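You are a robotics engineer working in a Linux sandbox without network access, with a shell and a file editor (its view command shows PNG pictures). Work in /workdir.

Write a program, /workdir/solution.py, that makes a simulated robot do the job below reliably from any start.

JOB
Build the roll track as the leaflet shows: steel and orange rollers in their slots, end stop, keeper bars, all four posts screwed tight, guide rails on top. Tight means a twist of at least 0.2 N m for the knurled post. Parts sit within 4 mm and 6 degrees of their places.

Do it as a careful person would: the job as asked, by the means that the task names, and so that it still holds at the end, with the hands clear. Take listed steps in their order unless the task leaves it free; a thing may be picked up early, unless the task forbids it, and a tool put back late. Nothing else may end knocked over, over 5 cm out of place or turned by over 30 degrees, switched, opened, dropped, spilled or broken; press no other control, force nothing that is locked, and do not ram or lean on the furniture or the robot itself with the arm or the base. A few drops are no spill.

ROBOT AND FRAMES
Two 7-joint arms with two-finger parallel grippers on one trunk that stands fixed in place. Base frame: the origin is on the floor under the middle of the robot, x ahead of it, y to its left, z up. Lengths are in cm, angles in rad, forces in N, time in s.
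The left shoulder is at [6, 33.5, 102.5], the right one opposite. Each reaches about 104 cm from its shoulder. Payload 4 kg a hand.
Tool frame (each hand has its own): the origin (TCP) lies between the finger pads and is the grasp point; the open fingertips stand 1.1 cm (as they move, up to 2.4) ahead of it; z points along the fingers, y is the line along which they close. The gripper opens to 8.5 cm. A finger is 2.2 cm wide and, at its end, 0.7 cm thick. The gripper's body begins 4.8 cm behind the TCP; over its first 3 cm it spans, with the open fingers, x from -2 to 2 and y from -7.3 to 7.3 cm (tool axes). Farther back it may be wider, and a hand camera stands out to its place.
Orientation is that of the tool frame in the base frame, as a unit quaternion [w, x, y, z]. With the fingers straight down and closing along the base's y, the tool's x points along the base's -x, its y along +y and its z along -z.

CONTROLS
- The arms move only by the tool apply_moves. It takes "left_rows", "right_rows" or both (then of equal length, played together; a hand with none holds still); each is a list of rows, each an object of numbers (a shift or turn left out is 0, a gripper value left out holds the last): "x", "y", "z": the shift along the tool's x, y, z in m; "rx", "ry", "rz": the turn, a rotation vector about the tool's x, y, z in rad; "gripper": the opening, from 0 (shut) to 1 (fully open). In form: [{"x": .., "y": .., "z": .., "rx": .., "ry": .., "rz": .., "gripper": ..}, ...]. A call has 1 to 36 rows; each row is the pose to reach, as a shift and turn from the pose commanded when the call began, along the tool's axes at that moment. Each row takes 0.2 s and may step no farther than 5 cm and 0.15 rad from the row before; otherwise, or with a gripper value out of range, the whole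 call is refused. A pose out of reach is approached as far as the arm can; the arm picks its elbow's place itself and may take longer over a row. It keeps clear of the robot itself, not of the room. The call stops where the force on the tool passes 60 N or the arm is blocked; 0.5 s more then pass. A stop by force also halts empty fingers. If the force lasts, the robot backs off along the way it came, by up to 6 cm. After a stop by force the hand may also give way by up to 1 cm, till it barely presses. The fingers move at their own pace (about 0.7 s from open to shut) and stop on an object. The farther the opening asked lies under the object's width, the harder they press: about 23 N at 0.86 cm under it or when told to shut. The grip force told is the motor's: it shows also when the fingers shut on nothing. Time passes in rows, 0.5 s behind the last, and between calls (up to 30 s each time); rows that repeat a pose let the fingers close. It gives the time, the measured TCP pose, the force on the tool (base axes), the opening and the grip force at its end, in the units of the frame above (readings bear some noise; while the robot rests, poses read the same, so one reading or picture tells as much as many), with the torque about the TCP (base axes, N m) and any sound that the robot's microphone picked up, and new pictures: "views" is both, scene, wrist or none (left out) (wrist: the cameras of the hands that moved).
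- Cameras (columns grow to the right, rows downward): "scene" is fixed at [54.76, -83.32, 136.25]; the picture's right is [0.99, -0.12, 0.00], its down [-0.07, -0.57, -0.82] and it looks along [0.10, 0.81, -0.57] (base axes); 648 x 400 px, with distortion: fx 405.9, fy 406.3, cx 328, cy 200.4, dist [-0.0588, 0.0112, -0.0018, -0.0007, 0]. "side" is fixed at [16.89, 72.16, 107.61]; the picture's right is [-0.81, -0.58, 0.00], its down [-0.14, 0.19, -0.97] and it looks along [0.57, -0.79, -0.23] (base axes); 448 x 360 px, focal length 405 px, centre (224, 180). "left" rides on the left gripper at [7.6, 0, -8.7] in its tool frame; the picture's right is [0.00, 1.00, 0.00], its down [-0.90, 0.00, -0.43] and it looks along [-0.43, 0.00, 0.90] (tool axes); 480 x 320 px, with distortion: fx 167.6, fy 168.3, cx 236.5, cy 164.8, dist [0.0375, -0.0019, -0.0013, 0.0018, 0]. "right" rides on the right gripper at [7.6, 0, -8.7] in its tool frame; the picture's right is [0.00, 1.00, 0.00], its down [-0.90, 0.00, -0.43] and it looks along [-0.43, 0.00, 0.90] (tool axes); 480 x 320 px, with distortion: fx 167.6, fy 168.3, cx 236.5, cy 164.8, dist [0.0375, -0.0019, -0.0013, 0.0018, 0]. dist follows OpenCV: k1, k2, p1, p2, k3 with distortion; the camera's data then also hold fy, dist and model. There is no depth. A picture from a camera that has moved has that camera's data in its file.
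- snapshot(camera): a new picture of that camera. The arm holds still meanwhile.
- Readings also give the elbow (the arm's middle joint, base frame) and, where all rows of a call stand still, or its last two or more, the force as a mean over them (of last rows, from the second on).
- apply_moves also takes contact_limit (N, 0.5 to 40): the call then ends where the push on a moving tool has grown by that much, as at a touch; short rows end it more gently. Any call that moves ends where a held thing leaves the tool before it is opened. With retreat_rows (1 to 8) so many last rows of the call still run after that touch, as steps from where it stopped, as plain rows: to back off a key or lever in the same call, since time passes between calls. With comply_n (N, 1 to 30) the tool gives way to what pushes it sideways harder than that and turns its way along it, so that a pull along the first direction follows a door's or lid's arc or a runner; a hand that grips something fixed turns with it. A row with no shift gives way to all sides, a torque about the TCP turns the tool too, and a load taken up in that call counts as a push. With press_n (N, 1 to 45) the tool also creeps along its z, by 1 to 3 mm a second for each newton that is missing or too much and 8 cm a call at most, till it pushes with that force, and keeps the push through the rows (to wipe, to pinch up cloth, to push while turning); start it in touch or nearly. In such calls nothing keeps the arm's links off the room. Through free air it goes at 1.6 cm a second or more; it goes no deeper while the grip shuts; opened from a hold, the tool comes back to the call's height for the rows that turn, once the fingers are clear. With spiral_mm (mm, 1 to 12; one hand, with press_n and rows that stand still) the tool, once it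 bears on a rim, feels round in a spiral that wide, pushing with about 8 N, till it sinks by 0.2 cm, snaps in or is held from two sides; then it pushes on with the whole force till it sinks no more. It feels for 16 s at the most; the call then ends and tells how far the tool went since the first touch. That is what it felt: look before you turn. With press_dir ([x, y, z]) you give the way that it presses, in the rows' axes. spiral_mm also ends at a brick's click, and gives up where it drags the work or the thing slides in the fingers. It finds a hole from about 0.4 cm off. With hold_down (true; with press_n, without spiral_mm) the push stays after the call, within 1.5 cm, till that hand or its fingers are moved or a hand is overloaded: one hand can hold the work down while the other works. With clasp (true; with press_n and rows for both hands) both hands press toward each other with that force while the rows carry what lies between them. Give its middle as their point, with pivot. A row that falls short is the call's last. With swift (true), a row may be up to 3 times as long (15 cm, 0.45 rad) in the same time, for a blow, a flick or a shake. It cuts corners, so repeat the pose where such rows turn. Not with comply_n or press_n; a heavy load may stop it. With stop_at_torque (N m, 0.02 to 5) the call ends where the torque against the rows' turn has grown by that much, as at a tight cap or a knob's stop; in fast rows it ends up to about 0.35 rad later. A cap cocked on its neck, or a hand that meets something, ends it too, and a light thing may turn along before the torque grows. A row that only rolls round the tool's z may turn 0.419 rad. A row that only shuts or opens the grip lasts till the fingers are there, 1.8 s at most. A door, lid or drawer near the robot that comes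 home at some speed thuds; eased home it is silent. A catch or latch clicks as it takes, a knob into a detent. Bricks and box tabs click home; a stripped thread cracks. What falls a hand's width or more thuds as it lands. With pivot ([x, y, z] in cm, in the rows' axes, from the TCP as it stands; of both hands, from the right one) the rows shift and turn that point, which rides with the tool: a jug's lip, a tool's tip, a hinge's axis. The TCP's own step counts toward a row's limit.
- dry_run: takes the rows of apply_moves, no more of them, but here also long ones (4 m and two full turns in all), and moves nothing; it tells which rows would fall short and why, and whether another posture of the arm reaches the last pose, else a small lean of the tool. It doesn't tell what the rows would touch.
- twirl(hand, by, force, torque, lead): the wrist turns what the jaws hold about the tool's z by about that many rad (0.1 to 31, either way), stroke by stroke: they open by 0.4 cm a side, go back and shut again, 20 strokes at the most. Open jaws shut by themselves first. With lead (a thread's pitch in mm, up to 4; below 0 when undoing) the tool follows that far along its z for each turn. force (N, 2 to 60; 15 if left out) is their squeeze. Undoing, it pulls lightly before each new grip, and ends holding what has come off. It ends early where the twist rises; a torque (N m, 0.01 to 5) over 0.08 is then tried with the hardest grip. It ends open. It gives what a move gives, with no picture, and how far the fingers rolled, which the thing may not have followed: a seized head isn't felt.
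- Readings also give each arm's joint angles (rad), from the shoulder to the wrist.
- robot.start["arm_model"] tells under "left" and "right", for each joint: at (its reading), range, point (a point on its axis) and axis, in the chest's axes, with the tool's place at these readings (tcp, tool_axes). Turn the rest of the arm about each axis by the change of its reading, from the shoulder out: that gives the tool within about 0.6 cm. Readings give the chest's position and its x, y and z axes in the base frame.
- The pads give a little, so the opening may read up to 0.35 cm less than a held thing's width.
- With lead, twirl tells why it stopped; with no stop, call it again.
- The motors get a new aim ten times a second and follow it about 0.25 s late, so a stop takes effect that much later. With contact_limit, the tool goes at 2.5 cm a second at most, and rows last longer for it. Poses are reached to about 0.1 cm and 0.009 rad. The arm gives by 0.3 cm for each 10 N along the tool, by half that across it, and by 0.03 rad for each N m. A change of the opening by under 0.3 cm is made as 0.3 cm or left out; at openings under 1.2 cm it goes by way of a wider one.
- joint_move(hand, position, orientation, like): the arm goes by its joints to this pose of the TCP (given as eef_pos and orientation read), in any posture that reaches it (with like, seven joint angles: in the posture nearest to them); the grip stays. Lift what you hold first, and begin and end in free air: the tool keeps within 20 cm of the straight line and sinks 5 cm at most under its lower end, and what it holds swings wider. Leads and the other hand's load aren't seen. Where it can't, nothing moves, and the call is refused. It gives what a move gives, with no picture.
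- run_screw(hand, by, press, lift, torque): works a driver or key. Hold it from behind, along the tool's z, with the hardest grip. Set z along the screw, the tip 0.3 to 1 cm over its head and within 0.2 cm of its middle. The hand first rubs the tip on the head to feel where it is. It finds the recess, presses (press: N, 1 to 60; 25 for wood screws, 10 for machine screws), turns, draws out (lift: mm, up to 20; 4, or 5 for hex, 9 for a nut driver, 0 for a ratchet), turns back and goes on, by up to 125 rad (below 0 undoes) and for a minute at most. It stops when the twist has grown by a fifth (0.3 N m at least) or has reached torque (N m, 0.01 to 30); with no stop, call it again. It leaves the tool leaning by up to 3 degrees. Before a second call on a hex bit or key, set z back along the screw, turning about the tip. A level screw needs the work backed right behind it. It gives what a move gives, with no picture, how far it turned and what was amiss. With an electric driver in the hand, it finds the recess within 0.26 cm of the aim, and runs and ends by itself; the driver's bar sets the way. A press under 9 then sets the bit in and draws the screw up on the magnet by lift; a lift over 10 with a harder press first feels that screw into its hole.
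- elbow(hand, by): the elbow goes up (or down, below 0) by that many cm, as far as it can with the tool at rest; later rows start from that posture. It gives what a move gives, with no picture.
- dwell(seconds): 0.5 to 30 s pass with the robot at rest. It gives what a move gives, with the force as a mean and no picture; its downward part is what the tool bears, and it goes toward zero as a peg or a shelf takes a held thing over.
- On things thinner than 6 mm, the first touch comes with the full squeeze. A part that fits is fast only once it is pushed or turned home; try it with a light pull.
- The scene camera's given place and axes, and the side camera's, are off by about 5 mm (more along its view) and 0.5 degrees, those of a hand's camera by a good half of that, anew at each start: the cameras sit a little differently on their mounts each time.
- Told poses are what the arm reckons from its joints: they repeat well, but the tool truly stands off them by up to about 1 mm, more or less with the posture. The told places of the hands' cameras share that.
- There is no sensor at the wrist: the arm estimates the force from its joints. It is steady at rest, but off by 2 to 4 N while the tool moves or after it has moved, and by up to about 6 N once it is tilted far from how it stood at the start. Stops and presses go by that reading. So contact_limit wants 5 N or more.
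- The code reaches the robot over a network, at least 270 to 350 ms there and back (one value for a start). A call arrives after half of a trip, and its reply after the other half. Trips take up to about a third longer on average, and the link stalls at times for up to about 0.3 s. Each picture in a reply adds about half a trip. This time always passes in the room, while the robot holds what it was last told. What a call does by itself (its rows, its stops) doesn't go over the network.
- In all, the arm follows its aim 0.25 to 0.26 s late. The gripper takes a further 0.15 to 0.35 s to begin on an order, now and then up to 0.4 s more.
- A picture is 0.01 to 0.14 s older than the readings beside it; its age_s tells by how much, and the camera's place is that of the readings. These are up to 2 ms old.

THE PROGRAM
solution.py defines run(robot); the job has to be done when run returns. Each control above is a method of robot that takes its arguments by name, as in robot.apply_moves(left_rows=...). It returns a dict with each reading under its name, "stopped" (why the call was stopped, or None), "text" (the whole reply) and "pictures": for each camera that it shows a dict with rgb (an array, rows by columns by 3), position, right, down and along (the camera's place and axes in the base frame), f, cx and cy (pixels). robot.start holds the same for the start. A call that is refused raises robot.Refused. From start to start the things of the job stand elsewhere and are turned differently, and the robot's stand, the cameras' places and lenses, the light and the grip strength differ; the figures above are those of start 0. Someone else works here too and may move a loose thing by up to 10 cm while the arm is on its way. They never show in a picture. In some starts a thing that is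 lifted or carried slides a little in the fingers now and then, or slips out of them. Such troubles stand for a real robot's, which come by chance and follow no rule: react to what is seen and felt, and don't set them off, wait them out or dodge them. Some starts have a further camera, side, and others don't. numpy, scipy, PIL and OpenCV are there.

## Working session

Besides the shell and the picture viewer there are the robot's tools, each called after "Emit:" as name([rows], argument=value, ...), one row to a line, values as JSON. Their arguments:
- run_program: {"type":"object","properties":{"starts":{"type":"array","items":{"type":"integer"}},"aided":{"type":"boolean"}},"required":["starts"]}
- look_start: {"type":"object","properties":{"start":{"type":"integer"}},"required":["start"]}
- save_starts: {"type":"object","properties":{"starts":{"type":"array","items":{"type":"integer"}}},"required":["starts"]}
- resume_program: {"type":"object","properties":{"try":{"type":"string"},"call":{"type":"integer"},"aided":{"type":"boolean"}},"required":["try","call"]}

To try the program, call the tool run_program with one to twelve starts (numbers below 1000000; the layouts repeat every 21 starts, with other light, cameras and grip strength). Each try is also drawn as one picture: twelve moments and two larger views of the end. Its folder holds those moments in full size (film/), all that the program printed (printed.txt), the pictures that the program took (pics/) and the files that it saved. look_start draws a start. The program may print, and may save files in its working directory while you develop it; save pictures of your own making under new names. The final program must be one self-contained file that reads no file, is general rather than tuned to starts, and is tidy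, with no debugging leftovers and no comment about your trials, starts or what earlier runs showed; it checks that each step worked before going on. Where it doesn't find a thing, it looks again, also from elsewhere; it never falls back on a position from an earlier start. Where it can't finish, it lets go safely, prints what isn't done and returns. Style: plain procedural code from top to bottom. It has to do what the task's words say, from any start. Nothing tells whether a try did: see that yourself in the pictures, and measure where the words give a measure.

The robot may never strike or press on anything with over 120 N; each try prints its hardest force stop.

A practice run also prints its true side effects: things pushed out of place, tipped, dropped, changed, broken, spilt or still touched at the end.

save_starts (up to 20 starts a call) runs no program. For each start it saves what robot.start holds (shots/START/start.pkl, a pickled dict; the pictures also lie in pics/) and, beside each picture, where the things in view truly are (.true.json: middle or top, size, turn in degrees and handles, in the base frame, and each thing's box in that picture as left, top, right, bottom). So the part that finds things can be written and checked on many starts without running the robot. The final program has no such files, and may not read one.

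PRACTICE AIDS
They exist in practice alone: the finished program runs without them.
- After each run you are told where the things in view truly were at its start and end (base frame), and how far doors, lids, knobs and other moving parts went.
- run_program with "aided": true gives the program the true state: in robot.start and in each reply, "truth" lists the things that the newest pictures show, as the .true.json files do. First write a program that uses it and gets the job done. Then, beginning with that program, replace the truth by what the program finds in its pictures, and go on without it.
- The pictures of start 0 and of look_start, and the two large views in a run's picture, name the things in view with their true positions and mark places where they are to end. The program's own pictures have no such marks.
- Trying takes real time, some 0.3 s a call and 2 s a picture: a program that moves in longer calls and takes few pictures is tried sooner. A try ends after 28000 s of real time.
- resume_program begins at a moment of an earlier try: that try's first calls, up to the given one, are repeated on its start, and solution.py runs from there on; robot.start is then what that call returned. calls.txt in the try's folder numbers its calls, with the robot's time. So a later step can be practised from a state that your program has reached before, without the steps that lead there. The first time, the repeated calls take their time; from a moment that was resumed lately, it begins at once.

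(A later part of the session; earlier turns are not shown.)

```bash
cd /workdir && ls && wc -l src/*.py && cat mk.sh res.sh && cat src/a_shapes.py
```

```text
__pycache__
col.py
dev.py
geo.py
geo2.py
lib0.py
mk.sh
ov.py
pics
res.sh
resume.pkl
runs
shots
shp.py
solution.py
src
start0
t_cls.py
t_off.py
t_sv.py
tools_list.py
vis0.py
  187 src/a_shapes.py
  346 src/b_vision.py
  122 src/c_arms.py
  461 src/d_job.py
   48 src/devtail.py
 1164 total
#!/bin/bash
cd /workdir; cat src/a_shapes.py src/b_vision.py src/c_arms.py src/d_job.py src/devtail.py > solution.py; echo "STOP=${1:-99}" >> solution.py; python3 -m py_compile solution.py
#!/bin/bash
# res.sh run step stop
cd /workdir; cp runs/$1*/cp$(printf %02d $2).pkl resume.pkl; python3 -c "import pickle;print('call',pickle.load(open('resume.pkl','rb'))[0])"; ./mk.sh $3
"""Builds the roll track. Lengths are in cm, angles in rad, poses are 4 x 4 matrices in the base frame.

The parts are found and measured by fitting their shapes to the pictures of the hand cameras.
The frame's far side lies beyond an upright hand, so the frame is drawn near for the work
and pushed back afterwards.
"""
from itertools import product

import cv2
import numpy as np
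from scipy.spatial.transform import Rotation

inv = np.linalg.inv
norm = np.linalg.norm
rad = np.radians

SIDE = {"left": 1, "right": -1}
BENCH = 74.0
world = {}


class Setback(Exception):
    """A step did not work out; it is tried again after a fresh look at the bench."""


# ---------------------------------------------------------------- poses

def rigid(shift=(0, 0, 0), turn=(0, 0, 0)):
    pose = np.eye(4)
    pose[:3, :3] = Rotation.from_rotvec(np.array(turn, float)).as_matrix()
    pose[:3, 3] = shift
    return pose


def flat(x, y, z, yaw=0.0):
    return rigid((x, y, z), (0, 0, yaw))


def apply(pose, points):
    return np.asarray(points, float) @ pose[:3, :3].T + pose[:3, 3]


def turn_of(pose):
    return Rotation.from_matrix(pose[:3, :3]).as_rotvec()


def yaw_of(pose):
    return np.arctan2(pose[1, 0], pose[0, 0])


def wrap(angle):
    return (angle + np.pi) % (2 * np.pi) - np.pi


def raised(pose, by):
    return rigid((0, 0, by)) @ pose


# ---------------------------------------------------------------- the kit

def box(centre, size, colour):
    return np.array(centre, float), np.array(size, float) / 2, None, colour


def rod(centre, diameter, length, axis, colour):
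    half = np.full(3, diameter / 2)
    half[axis] = length / 2
    return np.array(centre, float), half, axis, colour


def bar(length, width, height, holes, colour):
    return [box((0, 0, height / 2), (length, width, height), colour)] + [
        rod((x, 0, z), 0.93, 0.004, 2, "hole") for x in (-holes, holes) for z in (0, height)]


def roller(colour):
    return [rod((0, 0, 0), 3.6, 11.4, 0, colour), rod((0, 0, 0), 3.2, 12.0, 0, "dark"),
            rod((0, 0, 0), 0.8, 15.6, 0, "steel")]


# The frame's x runs from its blue end to its yellow end.
SLOTS = [-12.2 + 5.4 * i for i in range(5)]
STUDS = (-9.5, 6.7)
SIDES = (-7.1, 7.1)
TEETH = [-15.4] + [slot + s for slot in SLOTS for s in (-0.47, 0.47)] + [15.4]
SHAPES = {
    "frame": [box((0, y, 1.8), (30.8, 1.6, 3.6), "blue") for y in SIDES]
    + [box(((a + b) / 2, y, 4.05), (b - a, 1.6, 0.9), "blue")
       for y in SIDES for a, b in zip(TEETH[::2], TEETH[1::2])]
    + [rod((x, y, 5.55), 0.8, 2.1, 2, "steel") for y in SIDES for x in STUDS]
    + [box((13.9, 0, 1.5), (3.0, 12.6, 3.0), "yellow"), box((-14.2, 0, 0.7), (2.4, 12.6, 1.4), "blue")]
    + [rod((13.9, y, 3.925), 0.66, 1.85, 2, "steel") for y in (-3.5, 3.5)],
    "steel roller": roller("steel"),
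    "orange roller": roller("orange"),
    "end stop": bar(11.0, 2.2, 5.0, 3.5, "iron"),
    "keeper bar": bar(25.2, 1.6, 0.9, 8.1, "steel"),
    "guide rail": bar(25.2, 1.6, 1.2, 8.1, "green"),
    "post": [rod((0, 0, 0.75), 2.6, 1.5, 2, "brass"), rod((0, 0, 2.95), 1.46, 2.9, 2, "brass"),
             rod((0, 0, 5.2), 0.66, 1.6, 2, "brass")],
}
COUNTS = {"frame": 1, "steel roller": 3, "orange roller": 2, "end stop": 1,
          "keeper bar": 2, "guide rail": 2, "post": 4}


def fingertip(width):
    """How far the fingertips stand ahead of the TCP."""
    return np.sqrt(5.71 ** 2 - (width / 2 - 0.5) ** 2) - 3.3


def gripper_shape(width):
    tip = fingertip(width)
    shape = [box((0, 0, -6.6), (4.0, 14.6, 3.0), "hand")]
    for side in (-1, 1):
        shape += [box((0, side * (width / 2 + 0.35), tip - 0.4), (2.2, 0.7, 0.8), "hand"),
                  box((0, side * (width / 2 + 0.7), tip - 2.3), (2.2, 1.4, 3.0), "hand"),
                  box((0, side * (width / 2 + 1.6), tip - 5.4), (3.8, 3.2, 3.2), "hand")]
    return shape


def corners(solid):
    signs = np.array([(x, y, z) for x in (-1, 1) for y in (-1, 1) for z in (-1, 1)])
    return solid[0] + signs * solid[1]


def extent(kind, pose=np.eye(4)):
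    points = apply(pose, np.vstack([corners(solid) for solid in SHAPES[kind]]))
    return points.min(0), points.max(0)


def filling(solid):
    """Points throughout a solid."""
    centre, half, axis, _ = solid
    points = np.stack(np.meshgrid(*[np.linspace(-h, h, 2 + int(h / 0.25)) for h in half]), -1).reshape(-1, 3)
    if axis is not None:
        across = np.arange(3) != axis
        points[:, across] /= np.maximum(norm(points[:, across] / half[across], axis=1), 1)[:, None]
    return centre + points


BOUNDS = {kind: extent(kind) for kind in SHAPES}
BODIES = {kind: np.vstack([filling(solid) for solid in SHAPES[kind]]) for kind in SHAPES}


def body(part):
    return apply(part["pose"], BODIES[part["kind"]])


def middle(part):
    return apply(part["pose"], np.mean(BOUNDS[part["kind"]], 0))


def others(*parts):
    return [p for p in world["parts"] if not p.get("lost") and not any(p is q for q in parts)]


def bodies(parts):
    return np.vstack([np.zeros((0, 3))] + [body(part) for part in parts])


def loose_parts(kind=None):
    return [p for p in world["parts"] if p["kind"] != "frame" and "seat" not in p and kind in (None, p["kind"])]


def group(part):
    """The part, and with the frame all that has been fitted to it."""
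    return [part] + [p for p in world["parts"] if "seat" in p and part["kind"] == "frame"]


def place(part, pose):
    part["pose"] = pose
    for fitted in group(part)[1:]:
        fitted["pose"] = pose @ fitted["seat"]


def clearance(shape, pose, points):
    """The least distance from the points to a shape; below 0 where they lie in it."""
    local = apply(inv(pose), points)
    least = 99.0
    for centre, half, axis, _ in shape:
        beyond = np.abs(local - centre) - half
        if axis is not None:
            across = np.arange(3) != axis
            beyond = np.c_[beyond[:, axis], norm((local - centre)[:, across], axis=1) - half[across][0]]
        least = np.min(norm(np.maximum(beyond, 0), axis=1) + np.minimum(beyond.max(1), 0), initial=least)
    return least
```

```bash
cd /workdir && cat src/b_vision.py
```

```text
# ---------------------------------------------------------------- pictures

def ramp(value, low, high):
    return np.clip((value - low) / (high - low), 0, 1)


def camera(view):
    return view["slack"] @ view["told"] @ world["mount"][view["hand"]]


def pixels(view, points):
    """Pixels of points that are given in the camera's axes."""
    depth = np.maximum(points[..., 2], 1e-3)
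    x, y = np.clip(points[..., 0] / depth, -2.2, 2.2), np.clip(points[..., 1] / depth, -2.2, 2.2)
    k1, k2, p1, p2 = view["dist"][:4]
    r = x * x + y * y
    scale = 1 + k1 * r + k2 * r * r
    return np.stack([x * scale + 2 * p1 * x * y + p2 * (r + 2 * x * x),
                     y * scale + p1 * (r + 2 * y * y) + 2 * p2 * x * y], -1) * view["focal"] + view["centre"]


def project(view, points):
    return pixels(view, apply(inv(camera(view)), points))


def sample(image, places, method=cv2.INTER_LINEAR):
    return cv2.remap(image, places.astype(np.float32), None, method)


def bench_grid(height, step=0.25):
    x, y = np.meshgrid(np.arange(40, 100, step), np.arange(-72, 72, step), indexing="ij")
    return np.stack([x, y, np.full_like(x, BENCH + height)], -1)


def make_view(hand, picture, tool, width):
    """A picture with its camera, the pixels that the gripper leaves open, and a map for each colour."""
    told = np.eye(4)
    told[:3, :3] = Rotation.from_matrix(np.array([picture[k] for k in ("right", "down", "along")]).T).as_matrix()
    told[:3, 3] = picture["position"]
    rgb = picture["rgb"].astype(np.float32)
    view = {"hand": hand, "told": told, "slack": np.eye(4), "image": cv2.GaussianBlur(rgb, (0, 0), 0.6),
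            "focal": np.array([picture["f"], picture.get("fy", picture["f"])]),
            "centre": np.array([picture["cx"], picture["cy"]]), "dist": picture.get("dist", np.zeros(5))}
    hidden = np.ones(rgb.shape[:2], np.uint8)
    hidden[2:-2, 2:-2] = 0
    for solid in gripper_shape(width):
        outline = project(view, apply(tool, corners(solid))).round().astype(np.int32)
        cv2.fillConvexPoly(hidden, cv2.convexHull(outline), 1)
    view["open"] = 1 - cv2.dilate(hidden, np.ones((7, 7), np.uint8)).astype(np.float32)

    # Colours are judged against the bench top, which takes out the light and the camera's cast.
    log = np.log(cv2.GaussianBlur(rgb, (0, 0), 0.9) + 8)
    tones = np.dstack([log[..., 0] - log[..., 1], log[..., 2] - log[..., 1], log.max(2)])
    places = project(view, bench_grid(0, 1.0)[12:50, 14:-14])
    seen = sample(tones, places)[sample(view["open"], places) > 0.99]
    bench = world["bench tone"].setdefault(hand, np.median(seen, 0))
    alike = seen[norm((seen - bench)[:, :2], axis=1) < 0.08]
    red, blue, light = np.moveaxis(tones - (np.median(alike, 0) if len(alike) > 30 else bench), 2, 0)
    grey = ramp(blue - red, 0.07, 0.15) * ramp(red, -0.3, -0.2)
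    view["colours"] = {
        "blue": ramp(-red, 0.15, 0.3) * ramp(blue, 0.15, 0.3),
        "green": ramp(-red, 0.15, 0.35) * ramp(-blue, -0.08, 0.05),
        "orange": ramp(red, 0.33, 0.5),
        "brass": ramp(0.3 * light - blue, 0.15, 0.35) * ramp(-red, -0.48, -0.36) * ramp(red, -0.1, 0.02),
        "yellow": ramp(-blue, 0.12, 0.25) * ramp(light, -0.4, -0.15) * ramp(-np.abs(red), -0.3, -0.18),
        "steel": grey * ramp(light, -1.3, -0.9),
        "iron": grey * ramp(-light, -0.1, 0.15),
        "dark": grey * ramp(-light, 0.5, 0.9),
        "bench": ramp(-np.hypot(red, blue), -0.08, -0.04) * ramp(light, -0.7, -0.4),
    }
    return view


# ---------------------------------------------------------------- fitting shapes to pictures

def cast(parts, origin, rays):
    """Depth, colour and surface normal of what each ray meets first."""
    depth = np.full(len(rays), 1e9)
    colours = np.full(len(rays), "", "U8")
    normals = np.zeros((len(rays), 3))
    for part in parts:
        start, local = apply(inv(part["pose"]), origin), rays @ part["pose"][:3, :3] + 1e-12
        ends = (np.array(BOUNDS[part["kind"]])[:, None] - start) / local
        index = np.flatnonzero(ends.min(0).max(1) <= ends.max(0).min(1))
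        way = local[index]
        for centre, half, axis, colour in SHAPES[part["kind"]] if len(index) else ():
            offset = start - centre
            ends = np.array([(-half - offset) / way, (half - offset) / way])
            near, far = ends.min(0), ends.max(0)
            if axis is None:
                enter, leave, normal = near.max(1), far.min(1), np.eye(3)[near.argmax(1)]
            else:
                across = np.arange(3) != axis
                radius = half[across][0]
                a, b = (way[:, across] ** 2).sum(1), way[:, across] @ offset[across]
                square = b * b - a * (offset[across] @ offset[across] - radius ** 2)
                root = np.sqrt(np.maximum(square, 0))
                enter = np.maximum((-b - root) / a, near[:, axis])
                leave = np.minimum(np.where(square > 0, (root - b) / a, -1e9), far[:, axis])
                normal = np.where((enter > near[:, axis])[:, None],
                                  (offset + way * enter[:, None]) * across / radius, np.eye(3)[axis])
            hit = (enter <= leave) & (enter > 0) & (enter < depth[index] - 1e-6)
            depth[index[hit]], colours[index[hit]] = enter[hit], colour
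            normals[index[hit]] = normal[hit] @ part["pose"][:3, :3].T
    return depth, colours, normals


def outline(kind, eye, gap):
    """Points and tangents along a shape's edges, and along its contours as seen from eye."""
    def spread(length, least):
        count = max(least, int(length / gap))
        return (np.arange(count)[:, None] + 0.5) / max(count, 1) * 2 - 1

    axes = np.eye(3)
    points, tangents = [], []
    for centre, half, axis, _ in SHAPES[kind]:
        for a in range(3) if axis is None else [axis]:
            b, c = (a + 1) % 3, (a + 2) % 3
            if axis is None:
                offsets = [s * half[b] * axes[b] + t * half[c] * axes[c] for s in (-1, 1) for t in (-1, 1)]
            else:
                look = eye - centre
                opening = np.arccos(min(1, half[b] / (np.hypot(look[b], look[c]) + 1e-9)))
                offsets = [half[b] * (np.cos(t) * axes[b] + np.sin(t) * axes[c])
                           for t in np.arctan2(look[c], look[b]) + np.array([-opening, opening])]
                t = np.pi * spread(6.3 * half[b], 16)
                for end in (-half[a], half[a]) if half[a] > 0.01 else (0,):
                    points.append(centre + end * axes[a] + half[b] * (np.cos(t) * axes[b] + np.sin(t) * axes[c]))
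                    tangents.append(np.cos(t) * axes[c] - np.sin(t) * axes[b])
            for offset in offsets:
                steps = spread(2 * half[a], 2 if axis is None else 0) * (half[a] - 0.1)
                points.append(centre + offset + steps * axes[a])
                tangents.append(np.tile(axes[a], (len(steps), 1)))
    return np.vstack(points), np.vstack(tangents)


def visible_edges(part, view, scene):
    """A part's edge points that the view shows: places in the part, normals in the picture, colours on both sides."""
    eye = camera(view)[:3, 3]
    pose = part["pose"]
    gap = np.clip(norm(eye - pose[:3, 3]) / 70, 0.2, 0.6)
    local, tangents = outline(part["kind"], apply(inv(pose), eye), gap)
    points, tangents = apply(pose, local), tangents @ pose[:3, :3].T
    places = project(view, points)
    distance = norm(points - eye, axis=1)
    rays = (points - eye) / distance[:, None]
    aside = np.cross(rays, tangents)
    keep = (sample(view["open"], places[None])[0] > 0.99) & (norm(aside, axis=1) > 0.25) & (distance < 48)
    local, points, tangents, places, distance, rays, aside = (
        v[keep] for v in (local, points, tangents, places, distance, rays, aside))
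    aside /= norm(aside, axis=1)[:, None] * view["focal"][0]
    depth, colours, faces = cast(scene, eye, np.vstack([rays, rays - aside, rays + aside]))
    depth, colours, faces = depth.reshape(3, -1), colours.reshape(3, -1), faces.reshape(3, -1, 3)
    keep = (depth[0] > distance - 0.06) & (np.abs(depth[1:] - distance).min(0) < 0.9)
    keep &= depth[1:].min(0) > distance - 1.5
    keep &= ((colours[1] != colours[2]) | (np.abs((faces[1] * faces[2]).sum(1)) < 0.8)
             | (np.abs(depth[1] - depth[2]) > 1.5))
    normals = (project(view, points + 0.01 * tangents) - places)[:, ::-1] * (-1, 1)
    normals /= norm(normals, axis=1)[:, None] + 1e-12
    return local[keep], normals[keep], colours[1][keep], colours[2][keep]


def colour_step(view, lines, behind, ahead):
    """How well each spot on the search lines shows the change from one colour to the other."""
    step = np.zeros(lines.shape[:2])
    for name in set(behind) | set(ahead):
        if name in view["colours"]:
            sign = (ahead == name).astype(float) - (behind == name)
            step += sign[:, None] * sample(view["colours"][name], lines)
    sides = np.isin(behind, list(view["colours"])).astype(int) + np.isin(ahead, list(view["colours"]))
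    return (step[:, 6:] - step[:, :-6]) / np.maximum(sides, 1)[:, None]


def find_edges(view, places, normals, behind, ahead, reach):
    """Offset along each normal to the picture's edge, and its weight: by colour from afar, then by contrast."""
    offsets = np.arange(-reach - 2, reach + 2.01, 0.5)
    lines = places[:, None] + offsets[:, None] * normals[:, None]
    if reach > 3:
        strength = colour_step(view, lines, behind, ahead)
    else:
        along = normals[:, None, ::-1] * (1, -1)
        image = sum(sample(view["image"], lines + k * along, cv2.INTER_CUBIC) for k in (-1, 0, 1)) / 3
        strength = norm(image[:, 4:-2] - image[:, 2:-4], axis=2) / 25
    offsets = offsets[3:-3]
    peaks = (strength[:, 1:-1] >= strength[:, :-2]) & (strength[:, 1:-1] > strength[:, 2:])
    merit = np.where(peaks, strength[:, 1:-1] * np.exp(-0.5 * (offsets[1:-1] / reach) ** 2), 0)
    best = merit.argmax(1) + 1
    a, b, c = (strength[np.arange(len(best)), best + k] for k in (-1, 0, 1))
    found = offsets[best] + np.clip(0.25 * (a - c) / np.minimum(a - 2 * b + c, -1e-6), -0.5, 0.5)
    return found, (merit.max(1) > 0) * np.clip(b, 0, 1) / (1 + (found / (0.4 * reach)) ** 2)


def fit(parts, views, freedom, pivot=None, mounts=False, reaches=(9, 7, 5, 4, 2.5, 2, 1.5, 1.5)):
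    """Moves the parts till their edges lie on those in the views; with mounts, the cameras' mounts too.

    freedom is the doubt in shift and turn. Each part turns about its own place, or all as one about pivot.
    Gives how closely the edges agree in the end, from 0 to 1.
    """
    scene = parts + others(*parts)
    pivots = [rigid(p["pose"][:3, 3]) if pivot is None else pivot for p in parts]
    blocks = [i if pivot is None else 0 for i in range(len(parts))]
    doubt = np.array([freedom] * len(parts) + [np.array([0.25, 0.25, 0.6] + [0.006] * 3) * (1 if mounts else 1e-4)] * 2
                     + [np.array([0.04] * 3 + [0.0005] * 3) * (1 if mounts else 1e-3)] * len(views)).ravel()
    total = np.zeros(len(doubt))
    edges = {}
    for stage, reach in enumerate(reaches):
        matrix, vector, agreement = np.diag(doubt ** -2), -total * doubt ** -2, []
        for v, view in enumerate(views):
            eye = camera(view)
            for i, part in enumerate(parts):
                if stage % 2 == 0:
                    edges[v, i] = visible_edges(part, view, scene)
                local, normals, behind, ahead = edges[v, i]
                if len(local) < 4:
                    continue
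                points = apply(part["pose"], local)
                places = project(view, points)
                offsets, weights = find_edges(view, places, normals, behind, ahead, reach)
                slope = np.stack([((project(view, points + d) - places) * normals).sum(1)
                                  for d in np.eye(3) * 1e-3], 1) * 1e3
                rows = np.zeros((len(points), len(doubt)))
                for block, about, sign in ((blocks[i], pivots[i], 1), (len(parts) + (view["hand"] == "left"), eye, -1),
                                           (len(parts) + 2 + v, rigid(eye[:3, 3]), -1)):
                    rows[:, 6 * block:6 * block + 3] = sign * slope @ about[:3, :3]
                    rows[:, 6 * block + 3:6 * block + 6] = sign * np.cross(points - about[:3, 3], slope) @ about[:3, :3]
                matrix += rows.T @ (rows * weights[:, None])
                vector += rows.T @ (weights * offsets)
                agreement += list(weights)
        step = np.linalg.solve(matrix, vector)
        total += step
        nudges = [rigid(s[:3], s[3:]) for s in step.reshape(-1, 6)]
        for part, about, block in zip(parts, pivots, blocks):
            part["pose"] = about @ nudges[block] @ inv(about) @ part["pose"]
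        if mounts:
            for view, nudge in zip(views, nudges[len(parts) + 2:]):
                about = rigid(camera(view)[:3, 3])
                view["slack"] = about @ nudge @ inv(about) @ view["slack"]
            for hand, nudge in zip(("right", "left"), nudges[len(parts):]):
                world["mount"][hand] = world["mount"][hand] @ nudge
    return sum(agreement) / (len(agreement) + 8)


def match(parts, views):
    """How well the views show the parts at their poses, from 0 to 1."""
    scene = parts + others(*parts)
    scores = []
    for view in views:
        for part in parts:
            local, normals, behind, ahead = visible_edges(part, view, scene)
            keep = (behind != ahead) & (behind != "hole") & (ahead != "hole")
            if keep.any():
                places = project(view, apply(part["pose"], local[keep]))
                lines = places[:, None] + np.arange(-2.5, 2.6, 0.5)[:, None] * normals[keep, None]
                scores += list(ramp(colour_step(view, lines, behind[keep], ahead[keep]).max(1), 0.1, 0.5))
    return sum(scores) / (len(scores) + 8)


# ---------------------------------------------------------------- finding parts

SEEN = 0.45


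def rests(kind):
    """The poses in which a part can lie on the bench, the proper one first."""
    if "roller" in kind:
        return [rigid((0, 0, 2.35))]
    turns = {"frame": [], "post": [(0, rad(102), 0)], "end stop": [(np.pi / 2, 0, 0), (0, np.pi / 2, 0)]}
    poses = [np.eye(4)] + [rigid(turn=turn) for turn in turns.get(kind, [(np.pi / 2, 0, 0)])]
    return [raised(pose, -apply(pose, BODIES[kind])[:, 2].min()) for pose in poses]


def bench_map(views, colour, height, unseen):
    """How much each place at this height over the bench shows the colour."""
    total, seen = 0.01 * unseen, 0.01
    for view in views:
        places = project(view, bench_grid(height))
        weight = sample(view["open"], places)
        total, seen = total + weight * sample(view["colours"][colour], places), seen + weight
    return total / seen


def guesses(kind, rest, views, near, radius):
    """Poses at which the part's footprint fits the colour map, the best first."""
    colour = SHAPES[kind][0][3]
    span = int(norm(np.abs(extent(kind, rest)).max(0)[:2]) * 4) + 7
    x, y = np.meshgrid(*[np.arange(-span, span + 1) / 4] * 2, indexing="ij")
    eye = np.array([0, 0, 1e4])
    rays = np.c_[x.ravel(), y.ravel(), np.zeros(x.size)] - eye
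    depth, colours, _ = cast([{"kind": kind, "pose": rest}], eye, rays / 1e4)
    inside = (colours == colour).reshape(x.shape).astype(np.float32)
    ring = cv2.dilate(inside, np.ones((11, 11))) - cv2.dilate(inside, np.ones((3, 3)))
    kernel = inside / inside.sum() - 0.8 * ring / ring.sum()
    shown = bench_map(views, colour, 0.6 * np.mean(1e4 - depth[colours == colour]), 0.3)
    yaws = np.arange(0.0, 180 if np.allclose(inside, inside[::-1]) else 360, 4)
    scores = [cv2.filter2D(shown, -1, cv2.warpAffine(kernel, cv2.getRotationMatrix2D((span, span), yaw, 1), x.shape))
              for yaw in yaws]
    grid = bench_grid(0)
    best, turn = np.max(scores, 0), np.argmax(scores, 0)
    best[norm(grid[..., :2] - near[:2], axis=2) > radius] = 0
    while best.max() > 0.25:
        cell = np.unravel_index(best.argmax(), best.shape)
        best[norm(grid - grid[cell], axis=2) < 2.5] = 0
        for flip in (0, np.pi) if kind == "frame" else (0,):
            yield flat(*grid[cell], rad(yaws[turn[cell]]) + flip) @ rest


def track(part, views, height_doubt=0.01):
    """Measures a part anew where it is thought to be; gives how well the views show it there."""
    before = part["pose"]
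    fit(group(part), views, (2.0, 2.0, height_doubt, 1e-4, 1e-4, 0.2), rigid(middle(part)))
    score = match(group(part), views)
    note("track", part["kind"], round(score, 2), (part["pose"] - before)[:3, 3].round(2), round(np.degrees(wrap(yaw_of(part["pose"]) - yaw_of(before))), 2))
    if score < SEEN:
        place(part, before)
    return score


def find(part, views, radius, attitudes=1):
    """Searches the views for a lost part, apart from all known ones."""
    kind, before, near = part["kind"], part["pose"], middle(part)
    taken = bodies(others(*group(part)))
    found = []
    for order, rest in enumerate(rests(kind)[:attitudes]):
        tried = 0
        for guess in guesses(kind, rest, views, near, radius):
            place(part, guess)
            if clearance(SHAPES[kind], guess, taken) > -0.6:
                score = track(part, views, 0.3 if "roller" in kind else 0.01)
                if clearance(SHAPES[kind], part["pose"], taken) > -0.3:
                    found.append((score - 0.03 * order, part["pose"]))
                tried += 1
            if tried == 4 or (tried > 1 and any(score > 0.8 for score, _ in found)):
                break
    score, pose = max(found, key=lambda f: f[0], default=(0, before))
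    note("find", kind, [round(float(s), 2) for s, _ in found], pose[:3, 3].round(2), pose[2, :3].round(2))
    part["lost"] = score < SEEN
    place(part, before if part["lost"] else pose)


def in_view(part, views):
    """Whether some view has a good share of the part in the open."""
    points = body(part)[::20]
    return any(sample(view["open"], project(view, points)[None]).mean() > 0.5
               and norm(camera(view)[:3, 3] - middle(part)) < 42 for view in views)
```

```bash
cd /workdir && cat src/c_arms.py src/devtail.py
```

```text
# ---------------------------------------------------------------- arms

POSTURE = [0.0, 0.8, -0.4, 1.0, 0.2, 1.35, 1.2]


def read(reply):
    """Keeps the poses of the tools and of what they hold up to date."""
    world["reply"] = reply
    for hand in SIDE:
        w, x, y, z = reply[hand + "_orientation"]
        world["tool"][hand] = rigid(reply[hand + "_eef_pos"], Rotation.from_quat([x, y, z, w]).as_rotvec())
        for part in load(hand):
            part["pose"] = world["tool"][hand] @ part["grip"]
            if opening(hand) < part["width"] - 0.5:
                let_go(part)
                part["lost"] = True
                raise Setback("the %s slipped out of the fingers" % part["kind"])
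    return reply


def call(control, **arguments):
    return read(getattr(world["robot"], control)(**arguments))


def load(hand):
    return [part for part in world["parts"] if part.get("hand") == hand]


def let_go(part):
    part["hand"] = None


def opening(hand):
    return world["reply"][hand + "_width"]


def row(step=np.eye(4), width=None):
    values = dict(zip(("x", "y", "z", "rx", "ry", "rz"), np.r_[step[:3, 3] / 100, turn_of(step)].tolist()))
    return values if width is None else {**values, "gripper": float(np.clip(width / 8.5, 0, 1))}


def set_opening(hand, width):
    call("apply_moves", **{hand + "_rows": [row(width=width)]})
    return opening(hand)


def look(hand):
    picture = call("apply_moves", **{hand + "_rows": [row()]}, views="wrist")["pictures"][hand]
    return make_view(hand, picture, world["tool"][hand], opening(hand))


def tool_pose(point, yaw, lean, width=8.5):
    """The tool with its fingertips at point; its camera stands out toward yaw, and its wrist leans the other way."""
    return flat(*point, yaw) @ rigid(turn=(0, -lean, 0)) @ rigid(turn=(np.pi, 0, 0)) @ rigid((0, 0, -fingertip(width)))


def twist(hand, pose):
    """How far the pose turns the wrist from the middle of its working range."""
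    return abs(wrap(yaw_of(pose) + SIDE[hand] * rad(45)))


def in_reach(hand, pose):
    shoulder = np.array(world["reply"]["chest position"]) + (6, 33.5 * SIDE[hand], 0)
    return norm(apply(pose, (0, 0, -31)) - shoulder) < 72.3 and twist(hand, pose) < rad(105)


def move(goals, width=None, pace=2.5, **options):
    """Eases the hands to their goal poses, at pace cm a row; tells whether they got there without a stop."""
    ways = {hand: inv(world["tool"][hand]) @ goal for hand, goal in goals.items()}
    count = int(np.ceil(max(max(norm(way[:3, 3]) / pace, norm(turn_of(way)) / 0.095, 2) for way in ways.values())))
    shares = np.arange(count + 1) / count
    shares = shares if "contact_limit" in options else shares ** 2 * (3 - 2 * shares)
    for first in range(0, count, 36):
        rows = {}
        for hand, way in ways.items():
            path = [rigid(way[:3, 3] * share, turn_of(way) * share) for share in shares[first:first + 37]]
            rows[hand + "_rows"] = [row(inv(path[0]) @ pose, width) for pose in path[1:]]
        reply = call("apply_moves", **rows, **options)
        if reply["stopped"] or any("out of reach" in key for key in reply):
            return False
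    return True


def swing(hand, goal):
    """Goes to a pose high over the bench by the joints, into the arm's working posture."""
    x, y, z, w = Rotation.from_matrix(goal[:3, :3]).as_quat().tolist()
    try:
        call("joint_move", hand=hand, position=goal[:3, 3].tolist(), orientation=[w, x, y, z], like=POSTURE)
    except world["robot"].Refused:
        move({hand: goal})


def headroom(hand):
    """How far the hand and its load are above everything that stands on the bench."""
    lowest = np.r_[apply(world["tool"][hand], (0, 0, 2.4))[2] - 0.6, bodies(load(hand))[:, 2]].min()
    return lowest - bodies(others(*load(hand)))[:, 2].max(initial=BENCH + 6.6)


def lift(hand, room=1.8):
    if headroom(hand) < room - 0.6:
        move({hand: raised(world["tool"][hand], room - headroom(hand))}, pace=1.5)


def retire(hand):
    """Takes a hand out of the way."""
    rest = tool_pose((48, 42 * SIDE[hand], BENCH + 24), -SIDE[hand] * rad(45), rad(10))
    if norm((rest - world["tool"][hand])[:3, 3]) > 3:
        lift(hand)
        if not move({hand: rest}):
            lift(hand, 10)
            swing(hand, rest)


def travel(hand, goal, width=None):
    """Takes the hand over everything on the bench to goal, or to the place above it."""
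    retire("left" if hand == "right" else "right")
    lift(hand)
    goal = raised(goal, max(0.0, world["tool"][hand][2, 3] - headroom(hand) + 1.8 - goal[2, 3]))
    if not move({hand: goal}, width) and not move({hand: goal}, width):
        raise Setback("the %s hand did not get to its place" % hand)



# ================= dev only
import pickle, os, sys, time, traceback
LOG = open('log.txt', 'a')
def note(*a):
    with np.printoptions(suppress=True, linewidth=200):
        print(*a, file=LOG, flush=True)
class Rec:
    def __init__(s, robot, n): s.robot, s.n = robot, n; s.start = robot.start; s.Refused = robot.Refused
    def __getattr__(s, name):
        def f(**kw):
            if 'views' in kw:
                pickle.dump(state(), open('w%04d.pkl' % (s.n + 1), 'wb'))
            r = getattr(s.robot, name)(**kw); s.n += 1
            hs = [h for h in SIDE if h + '_rows' in kw or kw.get('hand') == h or kw.get('camera') == h]
            opt = {k: v for k, v in kw.items() if 'rows' not in k and k not in ('hand', 'position', 'orientation', 'like', 'press_dir')}
            note(' #%d %.0fs %s' % (s.n, r['clock'], name), opt or '', *['%s n%d %s F%s w%.2f' % (h[0], len(kw.get(h + '_rows', '')), r[h + '_eef_pos'], r[h + '_ft_force'], r[h + '_width']) for h in hs], r['stopped'] or '', *[k for k in r if 'reach' in k])
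            if name == 'twirl' or 'spiral_mm' in kw or r['stopped'] or 'sound' in r['text']:
                note('   TEXT', ' | '.join(l for l in r['text'].split('\n') if not l.startswith(('left_', 'right_', 'chest', 'clock')) and 'joints allow' not in l))
            if 'views' in kw:
                pickle.dump(r, open('r%04d.pkl' % s.n, 'wb'))
            return r
        return f
def state():
    return {k: v for k, v in world.items() if k not in ('robot', 'reply')}
def steps():
    yield 'survey', survey
    def near():
        world['home'] = world['frame']['pose']; persist(draw_frame_near)
    yield 'near', near
    for kind, seat in LEAFLET: yield kind, lambda: persist(install, kind, seat)
    yield 'back', lambda: persist(push_frame_back, world['home'])
    yield 'retire', lambda: [retire(h) for h in SIDE]
def run(robot):
    n, first = 0, 0
    begin(robot)
    if robot.start['clock'] > 0:
        n, first, w = pickle.load(open('/workdir/resume.pkl', 'rb')); world.update(w)
    world['robot'] = rec = Rec(robot, n); read(robot.start)
    try:
        for i, (name, f) in enumerate(steps()):
            if i < first: continue
            note('== step', i, name, 'after call', rec.n)
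            pickle.dump((rec.n, i, state()), open('cp%02d.pkl' % i, 'wb'))
            if i >= STOP: break
            f()
    except Exception:
        note(traceback.format_exc()); print(traceback.format_exc()[-200:])
```

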